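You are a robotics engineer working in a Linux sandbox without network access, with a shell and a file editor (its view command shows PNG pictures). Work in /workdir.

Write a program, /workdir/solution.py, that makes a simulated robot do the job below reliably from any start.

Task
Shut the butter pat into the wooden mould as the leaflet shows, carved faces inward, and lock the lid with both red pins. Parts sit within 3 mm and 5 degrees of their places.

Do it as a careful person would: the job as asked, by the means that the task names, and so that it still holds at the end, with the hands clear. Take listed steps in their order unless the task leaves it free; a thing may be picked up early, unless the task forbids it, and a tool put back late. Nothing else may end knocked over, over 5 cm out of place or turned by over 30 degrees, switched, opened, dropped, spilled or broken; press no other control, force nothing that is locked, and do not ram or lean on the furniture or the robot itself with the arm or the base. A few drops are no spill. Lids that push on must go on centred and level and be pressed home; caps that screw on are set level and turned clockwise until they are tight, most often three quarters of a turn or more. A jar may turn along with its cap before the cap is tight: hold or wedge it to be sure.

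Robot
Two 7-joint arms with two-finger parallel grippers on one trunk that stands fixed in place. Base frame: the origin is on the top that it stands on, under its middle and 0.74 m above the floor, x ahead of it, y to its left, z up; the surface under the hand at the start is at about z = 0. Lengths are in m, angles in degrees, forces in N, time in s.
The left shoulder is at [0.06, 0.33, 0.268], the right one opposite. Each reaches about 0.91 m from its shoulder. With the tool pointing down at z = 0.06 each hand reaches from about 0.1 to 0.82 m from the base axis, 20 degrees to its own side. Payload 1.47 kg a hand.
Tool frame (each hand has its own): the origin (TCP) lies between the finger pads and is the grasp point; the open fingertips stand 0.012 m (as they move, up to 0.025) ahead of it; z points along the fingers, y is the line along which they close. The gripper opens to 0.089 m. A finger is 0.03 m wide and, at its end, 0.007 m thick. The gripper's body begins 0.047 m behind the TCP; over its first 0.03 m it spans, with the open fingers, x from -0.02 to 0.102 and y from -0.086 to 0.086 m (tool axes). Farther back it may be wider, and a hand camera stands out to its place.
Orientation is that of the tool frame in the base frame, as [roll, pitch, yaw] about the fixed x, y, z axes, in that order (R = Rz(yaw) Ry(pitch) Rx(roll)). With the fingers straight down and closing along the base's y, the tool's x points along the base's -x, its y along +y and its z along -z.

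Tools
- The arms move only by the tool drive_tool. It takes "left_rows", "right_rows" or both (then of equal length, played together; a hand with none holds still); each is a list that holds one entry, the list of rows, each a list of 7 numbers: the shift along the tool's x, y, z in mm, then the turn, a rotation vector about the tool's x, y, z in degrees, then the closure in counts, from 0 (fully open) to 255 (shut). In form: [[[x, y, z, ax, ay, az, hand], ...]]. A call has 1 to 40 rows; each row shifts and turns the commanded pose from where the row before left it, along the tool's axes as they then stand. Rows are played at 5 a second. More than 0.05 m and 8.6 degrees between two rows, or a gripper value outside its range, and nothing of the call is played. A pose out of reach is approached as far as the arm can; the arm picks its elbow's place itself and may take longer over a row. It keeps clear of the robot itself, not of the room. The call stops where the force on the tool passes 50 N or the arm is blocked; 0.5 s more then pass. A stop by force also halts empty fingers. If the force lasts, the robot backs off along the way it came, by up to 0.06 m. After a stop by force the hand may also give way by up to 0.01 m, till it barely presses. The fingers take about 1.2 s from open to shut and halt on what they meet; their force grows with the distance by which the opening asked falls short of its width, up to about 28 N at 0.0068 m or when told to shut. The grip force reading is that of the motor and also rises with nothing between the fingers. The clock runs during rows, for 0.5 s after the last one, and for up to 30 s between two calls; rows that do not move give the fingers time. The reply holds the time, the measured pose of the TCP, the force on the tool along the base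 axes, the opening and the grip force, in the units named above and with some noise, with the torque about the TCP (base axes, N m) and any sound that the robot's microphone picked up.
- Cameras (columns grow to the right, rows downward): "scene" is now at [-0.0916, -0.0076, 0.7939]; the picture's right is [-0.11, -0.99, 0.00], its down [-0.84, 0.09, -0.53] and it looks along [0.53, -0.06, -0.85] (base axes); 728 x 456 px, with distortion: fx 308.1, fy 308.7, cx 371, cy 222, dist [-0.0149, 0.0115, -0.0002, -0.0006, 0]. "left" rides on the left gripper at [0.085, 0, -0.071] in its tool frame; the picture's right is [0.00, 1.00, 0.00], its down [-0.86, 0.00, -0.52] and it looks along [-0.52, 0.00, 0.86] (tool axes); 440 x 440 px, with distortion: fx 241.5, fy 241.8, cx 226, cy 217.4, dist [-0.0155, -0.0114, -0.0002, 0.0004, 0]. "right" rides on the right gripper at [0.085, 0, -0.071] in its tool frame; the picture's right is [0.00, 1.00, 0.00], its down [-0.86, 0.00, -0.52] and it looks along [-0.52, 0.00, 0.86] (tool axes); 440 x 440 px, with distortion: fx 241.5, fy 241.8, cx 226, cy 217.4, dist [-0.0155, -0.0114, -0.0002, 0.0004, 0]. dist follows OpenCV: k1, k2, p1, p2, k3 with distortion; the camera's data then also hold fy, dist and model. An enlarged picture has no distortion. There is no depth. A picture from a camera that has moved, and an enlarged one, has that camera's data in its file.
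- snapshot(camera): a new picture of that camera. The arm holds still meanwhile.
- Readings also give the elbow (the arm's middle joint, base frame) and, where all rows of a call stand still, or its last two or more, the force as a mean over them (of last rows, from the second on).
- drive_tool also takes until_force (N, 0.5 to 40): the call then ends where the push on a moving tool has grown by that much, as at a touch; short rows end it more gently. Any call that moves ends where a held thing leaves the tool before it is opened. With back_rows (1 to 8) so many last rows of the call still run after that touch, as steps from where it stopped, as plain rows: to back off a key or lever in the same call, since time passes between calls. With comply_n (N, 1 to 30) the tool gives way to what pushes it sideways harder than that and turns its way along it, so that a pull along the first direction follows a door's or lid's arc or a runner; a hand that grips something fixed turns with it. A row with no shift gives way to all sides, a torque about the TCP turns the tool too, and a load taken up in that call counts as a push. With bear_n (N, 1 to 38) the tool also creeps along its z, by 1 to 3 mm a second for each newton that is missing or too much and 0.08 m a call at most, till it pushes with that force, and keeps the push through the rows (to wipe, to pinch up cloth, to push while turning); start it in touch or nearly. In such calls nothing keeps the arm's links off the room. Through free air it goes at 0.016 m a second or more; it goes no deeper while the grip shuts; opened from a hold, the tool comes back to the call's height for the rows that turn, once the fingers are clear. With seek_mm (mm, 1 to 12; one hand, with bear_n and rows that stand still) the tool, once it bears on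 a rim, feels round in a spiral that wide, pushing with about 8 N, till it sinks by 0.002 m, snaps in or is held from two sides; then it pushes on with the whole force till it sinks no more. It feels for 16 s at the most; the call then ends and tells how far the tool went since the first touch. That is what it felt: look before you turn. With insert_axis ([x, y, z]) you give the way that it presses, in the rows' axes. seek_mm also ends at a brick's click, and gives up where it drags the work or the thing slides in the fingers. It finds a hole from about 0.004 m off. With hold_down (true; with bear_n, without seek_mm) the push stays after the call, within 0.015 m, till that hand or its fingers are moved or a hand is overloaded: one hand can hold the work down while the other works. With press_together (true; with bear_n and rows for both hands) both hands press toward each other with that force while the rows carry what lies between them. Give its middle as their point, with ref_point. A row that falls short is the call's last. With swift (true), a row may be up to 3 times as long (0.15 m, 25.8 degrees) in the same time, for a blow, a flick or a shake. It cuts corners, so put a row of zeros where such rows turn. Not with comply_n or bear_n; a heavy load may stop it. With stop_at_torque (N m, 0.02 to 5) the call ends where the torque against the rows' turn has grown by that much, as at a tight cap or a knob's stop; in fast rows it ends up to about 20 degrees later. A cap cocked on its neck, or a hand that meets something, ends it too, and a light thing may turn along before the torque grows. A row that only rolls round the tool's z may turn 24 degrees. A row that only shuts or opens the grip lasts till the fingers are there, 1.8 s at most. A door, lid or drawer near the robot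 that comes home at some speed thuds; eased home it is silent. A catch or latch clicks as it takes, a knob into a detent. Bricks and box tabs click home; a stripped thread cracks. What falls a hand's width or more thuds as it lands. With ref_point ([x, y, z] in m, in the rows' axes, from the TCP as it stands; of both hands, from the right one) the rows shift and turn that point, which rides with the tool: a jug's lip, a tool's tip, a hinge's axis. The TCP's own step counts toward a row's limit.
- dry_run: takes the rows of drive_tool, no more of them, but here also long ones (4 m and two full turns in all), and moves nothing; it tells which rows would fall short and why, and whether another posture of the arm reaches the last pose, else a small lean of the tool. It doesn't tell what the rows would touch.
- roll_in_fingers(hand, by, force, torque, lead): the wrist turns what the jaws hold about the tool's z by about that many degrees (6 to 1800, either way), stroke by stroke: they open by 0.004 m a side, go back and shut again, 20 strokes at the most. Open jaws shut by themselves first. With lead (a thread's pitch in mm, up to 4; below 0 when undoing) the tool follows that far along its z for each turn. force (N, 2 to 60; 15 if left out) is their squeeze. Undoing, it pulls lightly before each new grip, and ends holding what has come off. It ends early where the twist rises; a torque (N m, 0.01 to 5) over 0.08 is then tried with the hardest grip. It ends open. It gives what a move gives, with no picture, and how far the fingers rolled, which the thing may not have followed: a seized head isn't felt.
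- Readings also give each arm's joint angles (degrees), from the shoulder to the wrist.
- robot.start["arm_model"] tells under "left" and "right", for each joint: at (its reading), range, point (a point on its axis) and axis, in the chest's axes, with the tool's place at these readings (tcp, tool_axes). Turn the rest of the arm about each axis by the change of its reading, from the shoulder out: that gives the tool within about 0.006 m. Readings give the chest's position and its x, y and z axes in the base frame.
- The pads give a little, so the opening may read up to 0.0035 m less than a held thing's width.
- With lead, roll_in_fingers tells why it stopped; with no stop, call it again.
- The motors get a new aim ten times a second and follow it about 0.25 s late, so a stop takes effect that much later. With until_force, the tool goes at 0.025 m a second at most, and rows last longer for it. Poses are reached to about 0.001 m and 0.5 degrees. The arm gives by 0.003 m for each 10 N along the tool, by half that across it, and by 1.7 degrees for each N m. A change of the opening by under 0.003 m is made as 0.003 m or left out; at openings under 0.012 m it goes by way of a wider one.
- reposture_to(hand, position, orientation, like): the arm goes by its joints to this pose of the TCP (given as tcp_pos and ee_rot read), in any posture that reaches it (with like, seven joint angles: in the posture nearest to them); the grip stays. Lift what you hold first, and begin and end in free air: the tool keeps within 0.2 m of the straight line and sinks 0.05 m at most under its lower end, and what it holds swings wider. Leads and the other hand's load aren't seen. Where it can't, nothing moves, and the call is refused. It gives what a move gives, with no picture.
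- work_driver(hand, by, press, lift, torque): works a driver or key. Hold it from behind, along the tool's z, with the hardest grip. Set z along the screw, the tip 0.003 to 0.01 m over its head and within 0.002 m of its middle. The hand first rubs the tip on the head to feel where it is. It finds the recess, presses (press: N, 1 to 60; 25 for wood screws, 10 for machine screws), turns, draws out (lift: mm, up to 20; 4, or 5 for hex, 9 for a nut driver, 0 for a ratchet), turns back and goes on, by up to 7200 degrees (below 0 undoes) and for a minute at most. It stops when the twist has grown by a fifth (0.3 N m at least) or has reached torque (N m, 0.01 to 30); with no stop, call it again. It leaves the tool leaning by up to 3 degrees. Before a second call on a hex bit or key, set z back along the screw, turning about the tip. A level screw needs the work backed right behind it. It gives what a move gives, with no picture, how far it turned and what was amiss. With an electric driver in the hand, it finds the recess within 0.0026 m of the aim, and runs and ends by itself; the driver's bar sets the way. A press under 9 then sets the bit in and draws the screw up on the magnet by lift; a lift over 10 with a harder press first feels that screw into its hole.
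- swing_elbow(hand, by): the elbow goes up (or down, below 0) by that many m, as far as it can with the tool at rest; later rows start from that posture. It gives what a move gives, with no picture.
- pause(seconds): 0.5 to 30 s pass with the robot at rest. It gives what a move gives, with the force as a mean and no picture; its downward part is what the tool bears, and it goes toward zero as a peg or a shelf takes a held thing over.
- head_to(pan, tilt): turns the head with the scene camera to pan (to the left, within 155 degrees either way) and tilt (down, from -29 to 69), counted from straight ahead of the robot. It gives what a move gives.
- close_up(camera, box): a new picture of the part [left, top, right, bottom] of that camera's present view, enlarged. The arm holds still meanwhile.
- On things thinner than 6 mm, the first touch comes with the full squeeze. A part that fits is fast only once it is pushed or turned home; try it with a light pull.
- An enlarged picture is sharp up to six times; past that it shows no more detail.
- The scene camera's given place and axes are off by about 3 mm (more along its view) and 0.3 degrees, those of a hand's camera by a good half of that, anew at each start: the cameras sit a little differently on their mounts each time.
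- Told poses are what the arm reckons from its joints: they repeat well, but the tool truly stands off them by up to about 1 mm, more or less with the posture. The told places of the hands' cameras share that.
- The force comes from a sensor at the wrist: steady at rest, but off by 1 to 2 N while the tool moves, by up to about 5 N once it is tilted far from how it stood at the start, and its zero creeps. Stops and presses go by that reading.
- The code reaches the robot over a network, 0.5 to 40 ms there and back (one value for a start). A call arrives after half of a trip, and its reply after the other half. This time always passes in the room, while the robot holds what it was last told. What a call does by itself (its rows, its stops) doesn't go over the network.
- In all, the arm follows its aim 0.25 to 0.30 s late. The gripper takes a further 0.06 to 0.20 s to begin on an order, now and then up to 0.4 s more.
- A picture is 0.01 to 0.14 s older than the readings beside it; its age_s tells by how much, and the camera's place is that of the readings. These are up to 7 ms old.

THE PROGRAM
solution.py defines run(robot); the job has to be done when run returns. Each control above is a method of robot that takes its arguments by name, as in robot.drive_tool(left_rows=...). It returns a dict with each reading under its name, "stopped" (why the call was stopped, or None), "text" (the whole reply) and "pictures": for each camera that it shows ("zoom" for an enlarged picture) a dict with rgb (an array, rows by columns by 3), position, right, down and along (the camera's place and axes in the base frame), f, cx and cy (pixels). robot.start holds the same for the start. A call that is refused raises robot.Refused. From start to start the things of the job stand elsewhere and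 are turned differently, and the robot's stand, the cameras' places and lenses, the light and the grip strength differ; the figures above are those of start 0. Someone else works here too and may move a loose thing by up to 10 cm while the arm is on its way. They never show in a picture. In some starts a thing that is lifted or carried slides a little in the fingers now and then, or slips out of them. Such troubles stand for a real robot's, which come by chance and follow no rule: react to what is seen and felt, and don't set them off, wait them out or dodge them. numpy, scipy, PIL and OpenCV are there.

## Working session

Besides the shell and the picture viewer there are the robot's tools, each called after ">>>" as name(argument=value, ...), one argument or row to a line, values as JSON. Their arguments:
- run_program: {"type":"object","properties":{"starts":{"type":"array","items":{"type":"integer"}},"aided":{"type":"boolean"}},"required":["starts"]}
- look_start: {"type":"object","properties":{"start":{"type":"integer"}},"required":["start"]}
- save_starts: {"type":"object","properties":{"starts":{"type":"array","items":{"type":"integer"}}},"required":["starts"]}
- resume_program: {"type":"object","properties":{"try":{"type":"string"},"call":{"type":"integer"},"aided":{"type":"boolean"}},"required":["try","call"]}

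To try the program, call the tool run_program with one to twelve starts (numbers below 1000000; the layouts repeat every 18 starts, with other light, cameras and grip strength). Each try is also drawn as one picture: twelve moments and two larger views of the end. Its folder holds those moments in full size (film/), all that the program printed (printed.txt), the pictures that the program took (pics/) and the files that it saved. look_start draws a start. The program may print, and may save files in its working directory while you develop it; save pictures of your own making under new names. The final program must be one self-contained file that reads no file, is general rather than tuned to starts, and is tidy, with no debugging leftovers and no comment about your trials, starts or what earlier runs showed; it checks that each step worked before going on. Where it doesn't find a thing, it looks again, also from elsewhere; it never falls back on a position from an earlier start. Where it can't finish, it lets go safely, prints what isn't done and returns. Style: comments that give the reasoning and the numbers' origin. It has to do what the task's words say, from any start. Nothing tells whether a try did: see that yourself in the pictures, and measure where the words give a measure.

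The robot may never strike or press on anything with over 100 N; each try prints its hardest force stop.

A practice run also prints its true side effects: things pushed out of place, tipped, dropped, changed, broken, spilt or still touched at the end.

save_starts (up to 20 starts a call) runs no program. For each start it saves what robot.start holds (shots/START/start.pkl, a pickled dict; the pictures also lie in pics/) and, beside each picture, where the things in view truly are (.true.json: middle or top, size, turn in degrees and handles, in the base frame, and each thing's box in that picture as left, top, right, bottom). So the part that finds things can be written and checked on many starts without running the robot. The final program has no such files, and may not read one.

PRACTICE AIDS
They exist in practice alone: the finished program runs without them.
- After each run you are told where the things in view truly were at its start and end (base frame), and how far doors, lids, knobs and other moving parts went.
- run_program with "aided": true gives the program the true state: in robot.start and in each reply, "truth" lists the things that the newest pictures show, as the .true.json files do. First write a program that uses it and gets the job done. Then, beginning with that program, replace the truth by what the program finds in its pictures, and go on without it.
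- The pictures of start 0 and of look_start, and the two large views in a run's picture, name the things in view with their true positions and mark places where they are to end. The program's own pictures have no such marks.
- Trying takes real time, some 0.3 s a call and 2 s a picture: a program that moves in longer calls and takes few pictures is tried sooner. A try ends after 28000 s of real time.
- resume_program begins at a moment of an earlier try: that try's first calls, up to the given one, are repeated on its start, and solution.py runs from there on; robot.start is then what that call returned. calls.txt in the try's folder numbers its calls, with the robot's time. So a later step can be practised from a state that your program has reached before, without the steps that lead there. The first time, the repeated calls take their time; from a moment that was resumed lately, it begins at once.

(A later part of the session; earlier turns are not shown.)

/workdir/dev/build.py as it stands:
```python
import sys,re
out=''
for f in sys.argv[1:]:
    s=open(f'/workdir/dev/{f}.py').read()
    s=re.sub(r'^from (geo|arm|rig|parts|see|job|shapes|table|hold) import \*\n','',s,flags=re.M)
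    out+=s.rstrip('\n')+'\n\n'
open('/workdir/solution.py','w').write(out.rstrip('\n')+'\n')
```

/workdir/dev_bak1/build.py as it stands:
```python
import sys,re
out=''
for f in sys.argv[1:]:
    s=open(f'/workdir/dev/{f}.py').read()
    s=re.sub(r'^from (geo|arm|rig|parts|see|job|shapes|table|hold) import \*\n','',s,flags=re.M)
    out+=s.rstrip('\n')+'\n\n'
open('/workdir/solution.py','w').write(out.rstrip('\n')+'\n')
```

```bash
cd /workdir; ls -la . dev; wc -l dev/*.py; cat dev/b.sh
```

```text
.:
total 160
drwxr-xr-x  9 agent agent   4096 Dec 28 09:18 .
drwxr-xr-x 22 root  root    4096 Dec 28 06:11 ..
drwxr-xr-x  2 agent agent   4096 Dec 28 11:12 __pycache__
drwxr-xr-x  2 agent agent   4096 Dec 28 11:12 dev
drwxr-xr-x  2 agent agent   4096 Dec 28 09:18 dev_bak1
drwxr-xr-x  2 agent agent   4096 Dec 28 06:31 pics
drwxr-xr-x 43 agent agent   4096 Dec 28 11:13 runs
drwxr-xr-x 20 agent agent   4096 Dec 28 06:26 shots
-rw-r--r--  1 agent agent 116362 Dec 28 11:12 solution.py
drwxr-xr-x  3 agent agent   4096 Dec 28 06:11 start0
-rw-r--r--  1 agent agent    619 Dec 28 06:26 tab.py

dev:
total 284
drwxr-xr-x 2 agent agent  4096 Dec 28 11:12 .
drwxr-xr-x 9 agent agent  4096 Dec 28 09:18 ..
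-rw-r--r-- 1 agent agent 11473 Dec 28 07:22 arm.py
-rwxr-xr-x 1 agent agent   142 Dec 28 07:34 b.sh
-rw-r--r-- 1 agent agent   276 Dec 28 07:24 build.py
-rw-r--r-- 1 agent agent  2155 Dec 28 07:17 c1.py
-rw-r--r-- 1 agent agent  1205 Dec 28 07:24 c2.py
-rw-r--r-- 1 agent agent   939 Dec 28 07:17 d2.py
-rw-r--r-- 1 agent agent  1317 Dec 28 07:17 data.py
-rw-r--r-- 1 agent agent  4736 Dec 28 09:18 dbg.py
-rw-r--r-- 1 agent agent  3928 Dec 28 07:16 dims.py
-rw-r--r-- 1 agent agent   916 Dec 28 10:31 e1.py
-rw-r--r-- 1 agent agent  1384 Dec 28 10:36 e2.py
-rw-r--r-- 1 agent agent  1409 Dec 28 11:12 e3.py
-rw-r--r-- 1 agent agent  3056 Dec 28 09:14 ev.py
-rw-r--r-- 1 agent agent  1379 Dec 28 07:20 f1.py
-rw-r--r-- 1 agent agent   593 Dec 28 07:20 f2.py
-rw-r--r-- 1 agent agent   708 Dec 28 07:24 f3.py
-rw-r--r-- 1 agent agent  2459 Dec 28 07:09 fing.py
-rw-r--r-- 1 agent agent 14115 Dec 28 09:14 geo.py
-rw-r--r-- 1 agent agent   521 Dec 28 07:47 h1.py
-rw-r--r-- 1 agent agent  1167 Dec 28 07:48 h2.py
-rw-r--r-- 1 agent agent 18837 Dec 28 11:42 hold.py
-rw-r--r-- 1 agent agent 21276 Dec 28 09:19 job.py
-rw-r--r-- 1 agent agent 11488 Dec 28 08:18 job_v1.py
-rw-r--r-- 1 agent agent   914 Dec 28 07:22 k1.py
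-rw-r--r-- 1 agent agent  2646 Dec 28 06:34 kin.py
-rwxr-xr-x 1 agent agent   322 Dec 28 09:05 lg.sh
-rw-r--r-- 1 agent agent   558 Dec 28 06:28 mont.py
-rw-r--r-- 1 agent agent  1559 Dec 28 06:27 mot.py
-rw-r--r-- 1 agent agent   462 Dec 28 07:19 p1.py
-rw-r--r-- 1 agent agent  2116 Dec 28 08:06 p2.py
-rw-r--r-- 1 agent agent  3381 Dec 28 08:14 parts.py
-rw-r--r-- 1 agent agent  1597 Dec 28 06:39 rect.py
-rw-r--r-- 1 agent agent 14281 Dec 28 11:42 rig.py
-rw-r--r-- 1 agent agent  1909 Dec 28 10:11 rs.py
-rw-r--r-- 1 agent agent  9578 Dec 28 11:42 see.py
-rw-r--r-- 1 agent agent  2917 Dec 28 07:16 shapes.py
-rw-r--r-- 1 agent agent  1126 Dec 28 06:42 t1.py
-rw-r--r-- 1 agent agent  1433 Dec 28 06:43 t2.py
-rw-r--r-- 1 agent agent   808 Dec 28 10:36 t3.py
-rw-r--r-- 1 agent agent 15575 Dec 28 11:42 table.py
-rw-r--r-- 1 agent agent   413 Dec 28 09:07 tr.py
-rw-r--r-- 1 agent agent  3608 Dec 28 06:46 x1.py
-rw-r--r-- 1 agent agent  1233 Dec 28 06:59 x2.py
-rw-r--r-- 1 agent agent  1148 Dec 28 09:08 x3.py
   219 dev/arm.py
     7 dev/build.py
    27 dev/c1.py
    17 dev/c2.py
    13 dev/d2.py
    23 dev/data.py
    76 dev/dbg.py
    53 dev/dims.py
    14 dev/e1.py
    22 dev/e2.py
    16 dev/e3.py
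    48 dev/ev.py
    19 dev/f1.py
    10 dev/f2.py
    10 dev/f3.py
    41 dev/fing.py
   298 dev/geo.py
     9 dev/h1.py
    16 dev/h2.py
   285 dev/hold.py
   445 dev/job.py
   242 dev/job_v1.py
    17 dev/k1.py
    51 dev/kin.py
    11 dev/mont.py
    32 dev/mot.py
     8 dev/p1.py
    32 dev/p2.py
    61 dev/parts.py
    30 dev/rect.py
   290 dev/rig.py
    37 dev/rs.py
   153 dev/see.py
    38 dev/shapes.py
    18 dev/t1.py
    21 dev/t2.py
    14 dev/t3.py
   281 dev/table.py
     7 dev/tr.py
    56 dev/x1.py
    27 dev/x2.py
    23 dev/x3.py
  3117 total
#!/bin/bash
cd /workdir; python3 dev/build.py geo parts see table arm rig hold job $@; python3 -m py_compile solution.py && wc -l solution.py
```

```bash
cd /workdir/dev; cat geo.py parts.py
```

```text
import collections
import functools
import itertools
import math

import cv2
import numpy as np
from scipy.spatial import ConvexHull, cKDTree
from scipy.spatial.transform import Rotation as Rot

MM = 0.001
X, Y, Z = np.eye(3)


def pose(p=(0, 0, 0), R=np.eye(3)):
    T = np.eye(4)
    T[:3, :3], T[:3, 3] = R, p
    return T


def shift(x=0.0, y=0.0, z=0.0):
    return pose((x, y, z))


def turn(axis, degrees):
    return pose(R=Rot.from_rotvec(np.asarray(axis) * degrees, degrees=True).as_matrix())


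def inv(T):
    return pose(-T[:3, :3].T @ T[:3, 3], T[:3, :3].T)


def apply(T, points):
    return points @ T[:3, :3].T + T[:3, 3]


def unit(vectors):
    return vectors / (np.linalg.norm(vectors, axis=-1, keepdims=True) + 1e-12)


def twist(v):
    """The pose made of a shift (m) and a rotation vector (rad)."""
    return pose(v[:3], Rot.from_rotvec(v[3:]).as_matrix())


def untwist(T):
    return np.r_[T[:3, 3], Rot.from_matrix(T[:3, :3]).as_rotvec()]


def heading(T):
    return math.degrees(math.atan2(T[1, 0], T[0, 0]))


def apart(A, B):
    """Distance (m) and angle (degrees) between two poses."""
    v = untwist(inv(A) @ B)
    return np.linalg.norm(v[:3]), math.degrees(np.linalg.norm(v[3:]))


def box(x, y, z):
    return list(itertools.product(x, y, z))


def mirrored(pieces, axis):
    flip = np.where(np.arange(3) == axis, -1, 1)
    return list(pieces) + [np.array(piece) * flip for piece in pieces]


def prism(outline, z):
    return [(a, b, c) for a, b in outline for c in z]


def round_piece(profile, sides=24):
    """A solid of revolution about z from (radius, z) pairs."""
    angles = np.arange(sides) * 2 * np.pi / sides
    return [(r * math.cos(a), r * math.sin(a), z) for r, z in profile for a in angles]


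class Shape:
    """A union of convex pieces, each given by its corners in mm, with points on its edges
    every `spacing` mm. Its sharp edges are rounded with the radius `rounding`."""

    def __init__(self, pieces, spacing=2.5, rounding=0.0):
        self.hulls = [ConvexHull(np.array(piece, float) * MM) for piece in pieces]
        faces = [np.unique(h.equations.round(7), axis=0) for h in self.hulls]
        self.planes = np.concatenate(faces)
        self.first = np.cumsum([0] + [len(f) for f in faces[:-1]])
        self.corners = np.concatenate([h.points for h in self.hulls])
        self.low, self.high = self.corners.min(0), self.corners.max(0)
        self.middle = (self.low + self.high) / 2
        self.radius = np.linalg.norm(self.corners - self.middle, axis=1).max()
        if spacing:
            self._sample_edges(spacing * MM, rounding * MM)

    def distance(self, points):
        """A lower bound of the distance to the shape; negative inside it."""
        d = points @ self.planes[:, :3].T + self.planes[:, 3]
        return np.maximum.reduceat(d, self.first, axis=-1).min(-1)

    def hides(self, eye, points, grow):
        """Which points the shape, grown by `grow`, hides from the eye."""
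        height = self.planes[:, :3] @ eye + self.planes[:, 3] - grow
        rate = (points - eye) @ self.planes[:, :3].T
        rate[rate == 0] = 1e-12
        t = -height / rate
        enter = np.maximum.reduceat(np.where(rate < 0, t, 0), self.first, axis=1)
        leave = np.minimum.reduceat(np.where(rate > 0, t, 1), self.first, axis=1)
        return (np.maximum(enter, 0) < np.minimum(leave, 1)).any(1)

    def _sample_edges(self, spacing, rounding):
        rows = []
        for hull in self.hulls:
            for i, neighbours in enumerate(hull.neighbors):
                for j in neighbours[neighbours > i]:
                    n1, n2 = hull.equations[i, :3], hull.equations[j, :3]
                    if n1 @ n2 > 0.9999:
                        continue
                    a, b = hull.points[np.intersect1d(hull.simplices[i], hull.simplices[j])]
                    length = np.linalg.norm(b - a)
                    count = max(1, round(length / spacing))
                    rows += [(a + (b - a) * (k + 0.5) / count, (b - a) / length, n1, n2) for k in range(count)]
        points, along, n1, n2 = np.array(rows).transpose(1, 0, 2)
        # Where pieces join, the solid fills half or all of a small ring round the seam: that is no edge.
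        angles = (np.arange(24) + 0.37) * 2 * np.pi / 24
        ring = np.cos(angles)[:, None, None] * n1 + np.sin(angles)[:, None, None] * np.cross(along, n1)
        solid = np.array([self.distance(points + 0.3 * MM * offset) < 0 for offset in ring])
        filled, sharp = solid.mean(0), (n1 * n2).sum(1) < 0.6
        real = np.where(sharp, (abs(filled - 0.5) > 0.1) & (filled < 0.9), filled < 0.55)
        real[cKDTree(points).query_pairs(0.1 * MM, output_type="ndarray")[:, 1]] = False
        self.points, self.along, self.n1, self.n2, self.sharp = (a[real] for a in (points, along, n1, n2, sharp))
        self.outward = unit(np.where(solid[..., None], 0, ring).sum(0)[real])
        self.rounding = rounding * (sharp & (filled < 0.5))[real, None]

    def edges_from(self, eye):
        """The edge points that show from the eye, as outline or as crease, and their directions."""
        ray = unit(eye - self.points)
        c1, c2 = (ray * self.n1).sum(1), (ray * self.n2).sum(1)
        outline, crease = c1 * c2 <= 0, self.sharp & (np.minimum(c1, c2) > 0.08)
        shown = np.flatnonzero((outline | crease) & (abs((ray * self.along).sum(1)) < 0.985))
        shown = shown[~self.hides(eye, (self.points + 0.3 * MM * self.outward)[shown], -0.05 * MM)]
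        # A rounded edge is a piece of a cylinder: an outline where the ray grazes it, else a crease down its middle.
        grazed = unit(np.cross(self.along, ray))
        grazed *= np.sign((grazed * self.outward).sum(1, keepdims=True))
        axis = self.points - self.rounding * (self.n1 + self.n2) / (1 + (self.n1 * self.n2).sum(1, keepdims=True))
        points = axis + self.rounding * np.where(outline[:, None], grazed, self.outward)
        return points[shown], self.along[shown]


class Body:
    """A shape at a pose."""

    def __init__(self, shape, T):
        self.shape, self.T = shape, T

    @property
    def middle(self):
        return apply(self.T, self.shape.middle)

    @property
    def corners(self):
        return apply(self.T, self.shape.corners)

    def hides(self, eye, points, grow):
        hidden = np.linalg.norm(np.cross(unit(points - eye), self.middle - eye), axis=1) < self.shape.radius + 2 * grow
        back = inv(self.T)
        hidden[hidden] = self.shape.hides(apply(back, eye), apply(back, points[hidden]), grow)
        return hidden


class View:
    """An undistorted picture with its camera's pose (x right, y down, z along)."""

    def __init__(self, picture, correction=np.eye(4), blockers=()):
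        self.f, self.c = picture["f"], np.array([picture["cx"], picture["cy"]])
        rgb = np.ascontiguousarray(picture["rgb"][..., :3], np.uint8)
        if "dist" in picture:
            K = np.array([[self.f, 0, self.c[0]], [0, picture["fy"], self.c[1]], [0, 0, 1]])
            square = np.array([[self.f, 0, self.c[0]], [0, self.f, self.c[1]], [0, 0, 1]])
            maps = cv2.initUndistortRectifyMap(K, np.array(picture["dist"], float), None, square, rgb.shape[1::-1], cv2.CV_32F)
            rgb = cv2.remap(rgb, *maps, cv2.INTER_CUBIC, borderMode=cv2.BORDER_REPLICATE)
        self.rgb = rgb
        self.smooth = cv2.GaussianBlur(rgb.astype(np.float32), (0, 0), 0.8)
        self.clear = np.pad(np.ones(np.array(rgb.shape[:2]) - 8, np.uint8), 4)      # pixels that may be used
        axes = Rot.from_matrix(np.array([picture[k] for k in ("right", "down", "along")]).T).as_matrix()
        self.T = pose(picture["position"], axes) @ correction
        self.blockers = list(blockers)

    @property
    def eye(self):
        return self.T[:3, 3]

    def project(self, points):
        local = (points - self.eye) @ self.T[:3, :3]
        return self.c + self.f * local[..., :2] / np.maximum(local[..., 2:], 1e-3)

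    def scale(self, point):
        """Pixels for each metre at that point."""
        return self.f / max((point - self.eye) @ self.T[:3, 2], 0.02)

    def sample(self, image, uv):
        flat = uv.astype(np.float32).reshape(len(uv), -1, 2)
        values = cv2.remap(image, flat, None, cv2.INTER_LINEAR, borderMode=cv2.BORDER_REPLICATE)
        return values.reshape(uv.shape[:-1] + image.shape[2:])

    def cover(self, balls):
        """Leaves out the pixels behind the robot's links."""
        for ball in balls[(balls[:, :3] - self.eye) @ self.T[:3, 2] > balls[:, 3] + 0.02]:
            across = np.linalg.svd((ball[:3] - self.eye)[None])[2][1:]
            rim = ball[:3] + ball[3] * np.array(round_piece([(1.08, 0)], 12))[:, :2] @ across
            cv2.fillConvexPoly(self.clear, self.project(rim).clip(-9999, 9999).astype(np.int32), 0)
        return self

    def shows(self, points, others=()):
        """Which points are in the picture and not behind, or just beside, something else."""
        if len(points) == 0:
            return np.zeros(0, bool)
        shown = self.sample(self.clear, self.project(points)) > 0
        lifted = points + 3 * MM * unit(self.eye - points)      # clear of what they rest on
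        for bodies, margin in ((others, 0.7 * MM), (self.blockers, 1.5 * MM)):
            for body in bodies:
                shown[shown] = ~body.hides(self.eye, lifted[shown], margin)
        return shown

    def edges(self, shape, T, others=()):
        """The edge points of a shape at T that this view shows, and their directions, in the shape's frame."""
        points, along = shape.edges_from(apply(inv(T), self.eye))
        shown = self.shows(apply(T, points), others)
        return points[shown], along[shown]

    def edge_offsets(self, points, along, reach):
        """For each edge point: the picture's normal to it, the offset (px) of the likeliest
        colour step within `reach` px along that normal, and the step's contrast."""
        uv = self.project(points)
        tangent = unit(self.project(points + 0.1 * MM * along) - uv)
        normal = tangent @ np.array([[0, 1], [-1, 0]])
        steps = np.arange(-math.ceil(2 * reach) - 2, math.ceil(2 * reach) + 3) / 2
        line = uv[:, None] + steps[:, None] * normal[:, None]
        profile = sum(self.sample(self.smooth, line + t * tangent[:, None]) for t in (-1.5, 0, 1.5)) / 3
        slope = np.linalg.norm(profile[:, 2:] - profile[:, :-2], axis=2)
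        contrast = slope / (np.linalg.norm(profile[:, 1:-1], axis=2) + 60)
        before, here, after = slope[:, :-2], slope[:, 1:-1], slope[:, 2:]
        peak = (here >= before) & (here > after)
        merit = peak * np.minimum(contrast[:, 1:-1], 0.12) * np.exp(-0.5 * (steps[2:-2] / (0.6 * reach)) ** 2)
        pick = np.arange(len(uv)), merit.argmax(1)
        bend = np.minimum(before[pick] - 2 * here[pick] + after[pick], -1e-6)
        offset = steps[2:-2][pick[1]] + 0.25 * np.clip((before[pick] - after[pick]) / bend, -1, 1)
        return normal, offset, contrast[:, 1:-1][pick] * peak[pick]

    def pixel_rates(self, points, normal):
        """How fast each point's image moves along its normal (px) as the point moves (m)."""
        local = (points - self.eye) @ self.T[:3, :3]
        sideways = normal * self.f / local[:, 2:]
        return np.c_[sideways, -(sideways * local[:, :2]).sum(1) / local[:, 2]] @ self.T[:3, :3].T


def spread(shifts, turns):
    """Standard deviations of a pose along and about its own axes, from mm and degrees."""
    return np.r_[np.broadcast_to(shifts, 3) * MM, np.radians(np.broadcast_to(turns, 3))]


Fit = collections.namedtuple("Fit", "T match seen merit")


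def fit(shape, T, views, sigma, others=(), reach=4 * MM, prior=None):
    """Draws the shape's edges onto the pictures' edges by robust least squares, seeking them
    within `reach` at first and ever closer. `sigma` ties the pose to the prior.

    Gives the pose, how well the edge points in view match (0 to 1), what share is in view, and a
    merit to compare poses by: there, points that alone tell of the pose count for more, and a
    match of few points is drawn toward the 0.3 that chance gives."""
    prior = T if prior is None else prior
    scales = [view.scale(apply(T, shape.middle)) for view in views]
    # An edge matches within a pixel, or within the 0.35 mm by which a model may be off.
    tolerances = [max(1.0, 0.35 * MM * scale) for scale in scales]
    rounds = 2 + max(0, math.ceil(math.log(max(reach * s / (1.5 * t) for s, t in zip(scales, tolerances))) / math.log(1.7)))
    for k in range(rounds):
        rows = []
        for view, scale, tolerance in zip(views, scales, tolerances):
            points, along = view.edges(shape, T, others)
            if len(points):
                r = max(1.5 * tolerance, reach * scale / 1.7 ** k)
                normal, offset, contrast = view.edge_offsets(apply(T, points), along @ T[:3, :3].T, r)
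                rate = view.pixel_rates(apply(T, points), normal) @ T[:3, :3]
                rows.append(np.c_[np.c_[rate, np.cross(points, rate), offset, 0 * offset + r] / tolerance, contrast])
        if not rows:
            return Fit(T, 0.0, 0.0, 0.0)
        table = np.concatenate(rows)
        J, offset, r, weight = table[:, :6], table[:, 6], table[:, 7], np.clip((table[:, 8] - 0.008) / 0.04, 0, 1)
        drift, step = untwist(inv(prior) @ T), np.zeros(6)
        for width in (r, r / 2, r / 3, r / 3):
            w = weight / (1 + ((offset - J @ step) / width) ** 2) ** 2 / np.maximum(1.0, r / 2) ** 2
            step = np.linalg.solve(J.T * w @ J + np.diag(sigma ** -2.0), J.T * w @ offset - drift / sigma ** 2)
        T = T @ twist(step)
    whole = sum(len(shape.edges_from(apply(inv(T), view.eye))[0]) for view in views)
    matches = (abs(offset - J @ step) < 1) * np.sqrt(weight)
    leverage = (J @ np.linalg.inv(J.T @ J + np.diag(sigma ** -2.0)) * J).sum(1)
    merit = (matches.mean() + np.average(matches, weights=leverage)) / 2
    return Fit(T, matches.mean(), min(1.0, len(offset) / whole), (merit * len(offset) + 0.3 * 15) / (len(offset) + 15))
from geo import *


# ---------------------------------------------------------------------------------------------
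# The things (mm; origin in the middle of the foot, the pin's in its middle). The sizes were
# measured by fitting these models to enlarged pictures from several sides.
# ---------------------------------------------------------------------------------------------

ROUNDING = 0.8                  # of the wood's edges
SLOTS = (90, 30, -30, -90)      # where the sides stand along the rack's y
CRADLES = (20, 85)              # where the pins lie along the board's x


def tray(x, y):
    """A 10 mm plate with rounded corners."""
    corner = ((x, y - 12), (x - 3.5, y - 3.5), (x - 12, y))
    return prism([(i * a, j * b) for a, b in corner for i in (1, -1) for j in (1, -1)], (0, 10))


def base_pieces():
    """An 18 mm plate with two grooves 8 mm deep, and two posts with a square hole each."""
    ends = [box((60.6, 100), (34.3, 45.7), (10, 18))]
    rim = [box((-100, 100), (45.7, 66), (10, 18))] + mirrored(ends, 0)
    post = [box(x, (-6, 6), z) for x, z in (((66, 90), (18, 90.2)), ((66, 72.3), (90.2, 101.6)),
                                            ((83.7, 90), (90.2, 101.6)), ((66, 90), (101.6, 115)))]
    return [box((-100, 100), (-66, 66), (0, 10)), box((-100, 100), (-34.3, 34.3), (10, 18))] + mirrored(rim, 1) + mirrored(post, 0)


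def side_pieces(whole, notched):
    """A board 120 by 10 mm with two notches, each 40 mm from its middle."""
    return [box((-60, 60), (-5, 5), whole), box((-34.4, 34.4), (-5, 5), notched)] + mirrored([box((45.6, 60), (-5, 5), notched)], 0)


def lid_pieces():
    """A plate with a plug under it, a knob on it and two ears with a slot for a post."""
    z = (10, 22)
    plate = prism([(i * x, j * y) for x, y in ((48, 46), (58, 15)) for i in (1, -1) for j in (1, -1)], z)
    ear = [box((58, 65.2), (-15, 15), z), box((90.8, 100), (-15, 15), z)] + mirrored([box((65.2, 90.8), (6.8, 15), z)], 1)
    knob = [round_piece([(10, 22), (10, 30)]), round_piece([(13, 30), (15, 33), (15, 47), (14, 49), (12, 50)])]
    return [plate, box((-33, 33), (-33, 33), (0, 10))] + knob + mirrored(ear, 0)


def board_pieces():
    """The board with its square of paper and two cradles for each pin."""
    cradle = (((-12, -5.6), 26), ((-5.6, 5.6), 22), ((5.6, 12), 26))
    cradles = [box((x + a, x + b), (y - 3, y + 3), (10, top)) for x in CRADLES for y in (-88, -42) for (a, b), top in cradle]
    return [tray(120, 130), box((-110, -20), (-110, -20), (10, 10.5))] + cradles


SHAPES = {
    "base": Shape(base_pieces(), rounding=ROUNDING),
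    "tall side": Shape(side_pieces((0, 37), (37, 68)), 2, ROUNDING),
    "low side": Shape(side_pieces((31.4, 60), (0, 31.4)), 2, ROUNDING),
    "butter": Shape([round_piece([(25.2, 0), (27.2, 0.8), (28, 2.8), (28, 43.2), (27.2, 45.2), (25.2, 46)], 48)]),
    "lid": Shape(lid_pieces(), rounding=ROUNDING),
    "pin": Shape([np.array(round_piece([(3.5, -35), (5, -32), (5, 32), (3.5, 35)]))[:, [2, 0, 1]]], 1),
    "rack": Shape([tray(90, 130)] + [box((-28, 28), (y + 6 * s, y + 12 * s), (10, 22)) for y in SLOTS for s in (1, -1)], 4, ROUNDING),
    "board": Shape(board_pieces(), 4, ROUNDING),
    "leaflet": Shape([box((-210, 210), (-96, 96), (0, 1)),
                      [(x, y, z) for x in (-210, 210) for y, z in ((-96.5, 0), (-95, 0), (56, 265), (57.5, 265))]], 8),
}
```

```bash
cd /workdir/dev; cat see.py
```

```text
from parts import *


# ---------------------------------------------------------------------------------------------
# Finding things in pictures
# ---------------------------------------------------------------------------------------------

# Colours are taken against the table's own, which takes out exposure and colour cast: mean and
# spread of log green, log red/green and log blue/green, sampled from the things' tops.
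DARK = (-0.6, 0.13, 0.05), (0.25, 0.07, 0.09)
PALE = (0.0, -0.04, 0.02), (0.25, 0.06, 0.08)
COLOURS = {"base": DARK, "rack": DARK, "board": DARK, "tall side": PALE, "low side": PALE, "lid": PALE,
           "butter": ((0.22, -0.10, -0.15), (0.2, 0.05, 0.06)), "pin": ((-0.8, 0.55, 0.22), (0.4, 0.15, 0.15)),
           "leaflet": ((0.1, -0.08, 0.18), (0.3, 0.06, 0.07))}


def mosaic(wide, tiles):
    """One sharp view from a wide one and enlarged parts of it, each of which has its own exposure."""
    zoom = max(tile.f for tile in tiles) / wide.f
    size = tuple(int(n * zoom) for n in wide.rgb.shape[1::-1])

    def spread_out(view, image):
        k = wide.f * zoom / view.f
        return cv2.warpAffine(image, np.c_[k * np.eye(2), wide.c * zoom - k * view.c], size, flags=cv2.INTER_CUBIC)

    rough = spread_out(wide, wide.rgb).astype(np.float32)
    total, weights = 1e-3 * rough, np.full(rough.shape[:2], 1e-3, np.float32)
    for tile in tiles:
        weight = spread_out(tile, cv2.distanceTransform(tile.clear, cv2.DIST_C, 3)).clip(0, 20)
        sharp = spread_out(tile, tile.rgb).astype(np.float32)
        gain = np.median((rough[weight > 1][::7] + 1) / (sharp[weight > 1][::7] + 1), 0)
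        total += weight[..., None] * sharp * gain
        weights += weight
    right, down, along = wide.T[:3, :3].T
    return View(dict(rgb=(total / weights[..., None]).clip(0, 255), f=wide.f * zoom, cx=wide.c[0] * zoom, cy=wide.c[1] * zoom,
                     position=wide.eye, right=right, down=down, along=along))


class Search:
    """Slides and turns a shape's outline over the part of a view that shows a rectangle of the
    table. Level edges keep their shape when the view is laid onto the plane that they lie in."""

    def __init__(self, view, low, high, cell, margin, steepest=0.3):
        self.view, self.cell = view, cell
        self.steepest = steepest        # the sine of the steepest edges used: they show alike only over a small rectangle
        self.low, self.count = np.array(low), (np.subtract(high, low) / cell).astype(int) + 1
        self.pad = int(margin / cell) + 2
        self.centre = np.r_[np.add(low, high) / 2, 0]
        blur = max(0.4 * cell / 2 * view.scale(self.centre), 0.8)
        self.tones = np.log(cv2.GaussianBlur(view.rgb.astype(np.float32), (0, 0), blur) + 8)
        self.planes, self.tints = {}, {}

    def pixels(self, z, split):
        x, y = (low + (np.arange((n + 2 * self.pad) * split) / split - self.pad) * self.cell for low, n in zip(self.low, self.count))
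        return self.view.project(np.stack(np.broadcast_arrays(x[:, None], y, z), -1).astype(np.float32))

    def edge_maps(self, level):
        """For each of 8 directions, how strongly an edge runs that way through each cell of a plane."""
        if level not in self.planes:
            uv = self.pixels(level * 0.01, 2)
            flat = self.view.sample(self.tones, uv)
            gx, gy = cv2.Sobel(flat, -1, 0, 1) / 4, cv2.Sobel(flat, -1, 1, 0) / 4
            xx, xy, yy = (np.einsum("ijk,ijk->ij", a, b) for a, b in ((gx, gx), (gx, gy), (gy, gy)))
            across = [np.sqrt(np.maximum(xx * s * s - 2 * xy * s * c + yy * c * c, 0))
                      for s, c in ((math.sin(k * math.pi / 8), math.cos(k * math.pi / 8)) for k in range(8))]
            pure = [cv2.dilate(np.maximum(across[k] - 1.5 * across[k - 4], 0), np.ones((3, 3)))[::2, ::2] for k in range(8)]
            maps = np.array([p / (p + 0.15) for p in pure], np.float32)
            # Clutter has edges every way; what is out of sight counts as a weak edge.
            self.planes[level] = np.where(self.view.sample(self.view.clear, uv[::2, ::2]) > 0, maps - 0.5 * maps.mean(0), np.float32(0.2))
        return self.planes[level]

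    def table_tone(self):
        tones = self.view.sample(self.tones, self.pixels(0, 1)[self.pad:-self.pad, self.pad:-self.pad]).reshape(-1, 3)
        warm = tones[(tones[:, 0] - tones[:, 2] > 0.35) & (tones[:, 0] - tones[:, 1] < 0.6)]
        return np.median(warm[warm[:, 1] > np.median(warm[:, 1]) - 0.1], 0) if len(warm) else tones.mean(0)

    def tint_map(self, level, colour):
        if (level, colour) not in self.tints:
            uv = self.pixels(level * 0.01, 1)
            red, green, blue = np.moveaxis(self.view.sample(self.tones, uv) - self.table_tone, -1, 0)
            misfit = sum(((value - mean) / sigma) ** 2 for value, mean, sigma in zip((green, red - green, blue - green), *colour))
            self.tints[level, colour] = np.where(self.view.sample(self.view.clear, uv) > 0, np.exp(-misfit / 4), 0.3).astype(np.float32)
        return self.tints[level, colour]

    def mean(self, points, maps):
        """For every cell, the mean of what the points meet when the shape's origin is there."""
        levels = np.round(points[:, 2] / 0.01).astype(int)
        ray = self.centre + points - self.view.eye
        cells = np.round((points + ray * ((levels * 0.01 - points[:, 2]) / ray[:, 2])[:, None])[:, :2] / self.cell).astype(int)
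        total = np.zeros(self.count, np.float32)
        for k, (i, j) in enumerate(cells.clip(-self.pad, self.pad) + self.pad):
            total += maps(k, levels[k])[i:i + self.count[0], j:j + self.count[1]]
        return total / max(len(points), 1)

    def scores(self, shape, T, top, colour, lifts):
        """For each lift and every cell: how well the shape at T, so lifted, matches when it is over that cell."""
        points, along = shape.edges_from(apply(inv(T), self.view.eye - self.centre))
        points, along = apply(T, points), along @ T[:3, :3].T
        chosen = np.flatnonzero(abs(along[:, 2]) < self.steepest)
        chosen = chosen[np.linspace(0, len(chosen) - 1, min(len(chosen), 120 if len(lifts) == 1 else 60)).astype(int)]
        points, along, ray = points[chosen], along[chosen], self.centre + points[chosen] - self.view.eye
        along = along - ray * (along[:, 2] / ray[:, 2])[:, None]        # as it shows in a level plane
        ways = np.round(np.arctan2(along[:, 1], along[:, 0]) * 8 / np.pi).astype(int) % 8
        scores = np.array([self.mean(points + lift * Z, lambda k, z: self.edge_maps(z)[ways[k]]) for lift in lifts])
        if colour is not None:
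            scores *= [0.3 + self.mean(apply(T, top) + lift * Z, lambda k, z: self.tint_map(z, colour)) for lift in lifts]
        return scores


def likeliest(searches, shape, rest, yaws, colour=None, count=4, lifts=(0,)):
    """The best poses, with scores, of the shape at `rest`, turned by any of the yaws and raised by any of the lifts."""
    grid, top = searches[0], top_points(shape, rest)[::1 if len(lifts) == 1 else 3]
    best, turned, lifted = np.full(grid.count, -1, np.float32), np.zeros(grid.count), np.zeros(grid.count)
    for yaw in yaws:
        scores = sum(search.scores(shape, turn(Z, yaw) @ rest, top, colour, lifts) for search in searches) / len(searches)
        for lift, score in zip(lifts, scores):
            better = score > best
            best[better], turned[better], lifted[better] = score[better], yaw, lift
    peaks = np.argwhere(best == cv2.dilate(best, np.ones((5, 5))))
    peaks = peaks[np.argsort(-best[tuple(peaks.T)])[:count]]
    return [(float(best[i, j]), shift(*(grid.low + grid.cell * np.array([i, j])), lifted[i, j]) @ turn(Z, turned[i, j]) @ rest) for i, j in peaks]


def top_points(shape, rest):
    """Points on the faces that look upward when the shape is at `rest`."""
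    corners = apply(rest, shape.corners)
    low, high = corners.min(0), corners.max(0)
    spots = low[:2] + (high - low)[:2] * (0.04 + 0.92 * np.random.default_rng(0).random((80, 2)))
    columns = np.concatenate(np.broadcast_arrays(spots[:, None, :1], spots[:, None, 1:], np.arange(high[2], low[2], -MM)[:, None]), -1)
    columns = apply(inv(rest), columns)
    inside = shape.distance(columns) < 0.5 * MM
    return columns[np.arange(len(spots)), inside.argmax(1)][inside.any(1)]


def carved_face(view, kind, T, others):
    """Whether a side's flower is on its +y face (1) or its -y face (-1); 0 if this view can't tell.

    The flower's six dark petals make the brightness swing six times round its middle."""
    middle = np.array([0, 0, 35 if kind == "tall side" else 27]) * MM
    facing = unit(apply(inv(T), view.eye) - middle)[1]
    angle, radius = (a.ravel() for a in np.meshgrid(np.radians(np.arange(0, 360, 5)), np.array([10, 12, 14]) * MM))
    swings = []
    for dx, dz in itertools.product(np.array([-2, 0, 2]) * MM, repeat=2):
        ring = apply(T, middle + np.c_[dx + radius * np.cos(angle), np.full(len(angle), np.sign(facing) * 5 * MM), dz + radius * np.sin(angle)])
        shown = view.shows(ring, others)
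        if shown.mean() > 0.6:
            tone = np.log(view.sample(view.smooth, view.project(ring[shown])).sum(1) + 20)
            a = angle[shown]
            swings.append(np.linalg.lstsq(np.c_[-np.cos(6 * a), np.cos(a), np.sin(a), a ** 0], tone, rcond=None)[0][0])
    if not swings or abs(facing) < 0.2:
        return 0
    return int(np.sign(facing)) * (1 if max(swings) > 0.07 else -1 if max(swings) < 0.025 and abs(facing) > 0.35 else 0)
```

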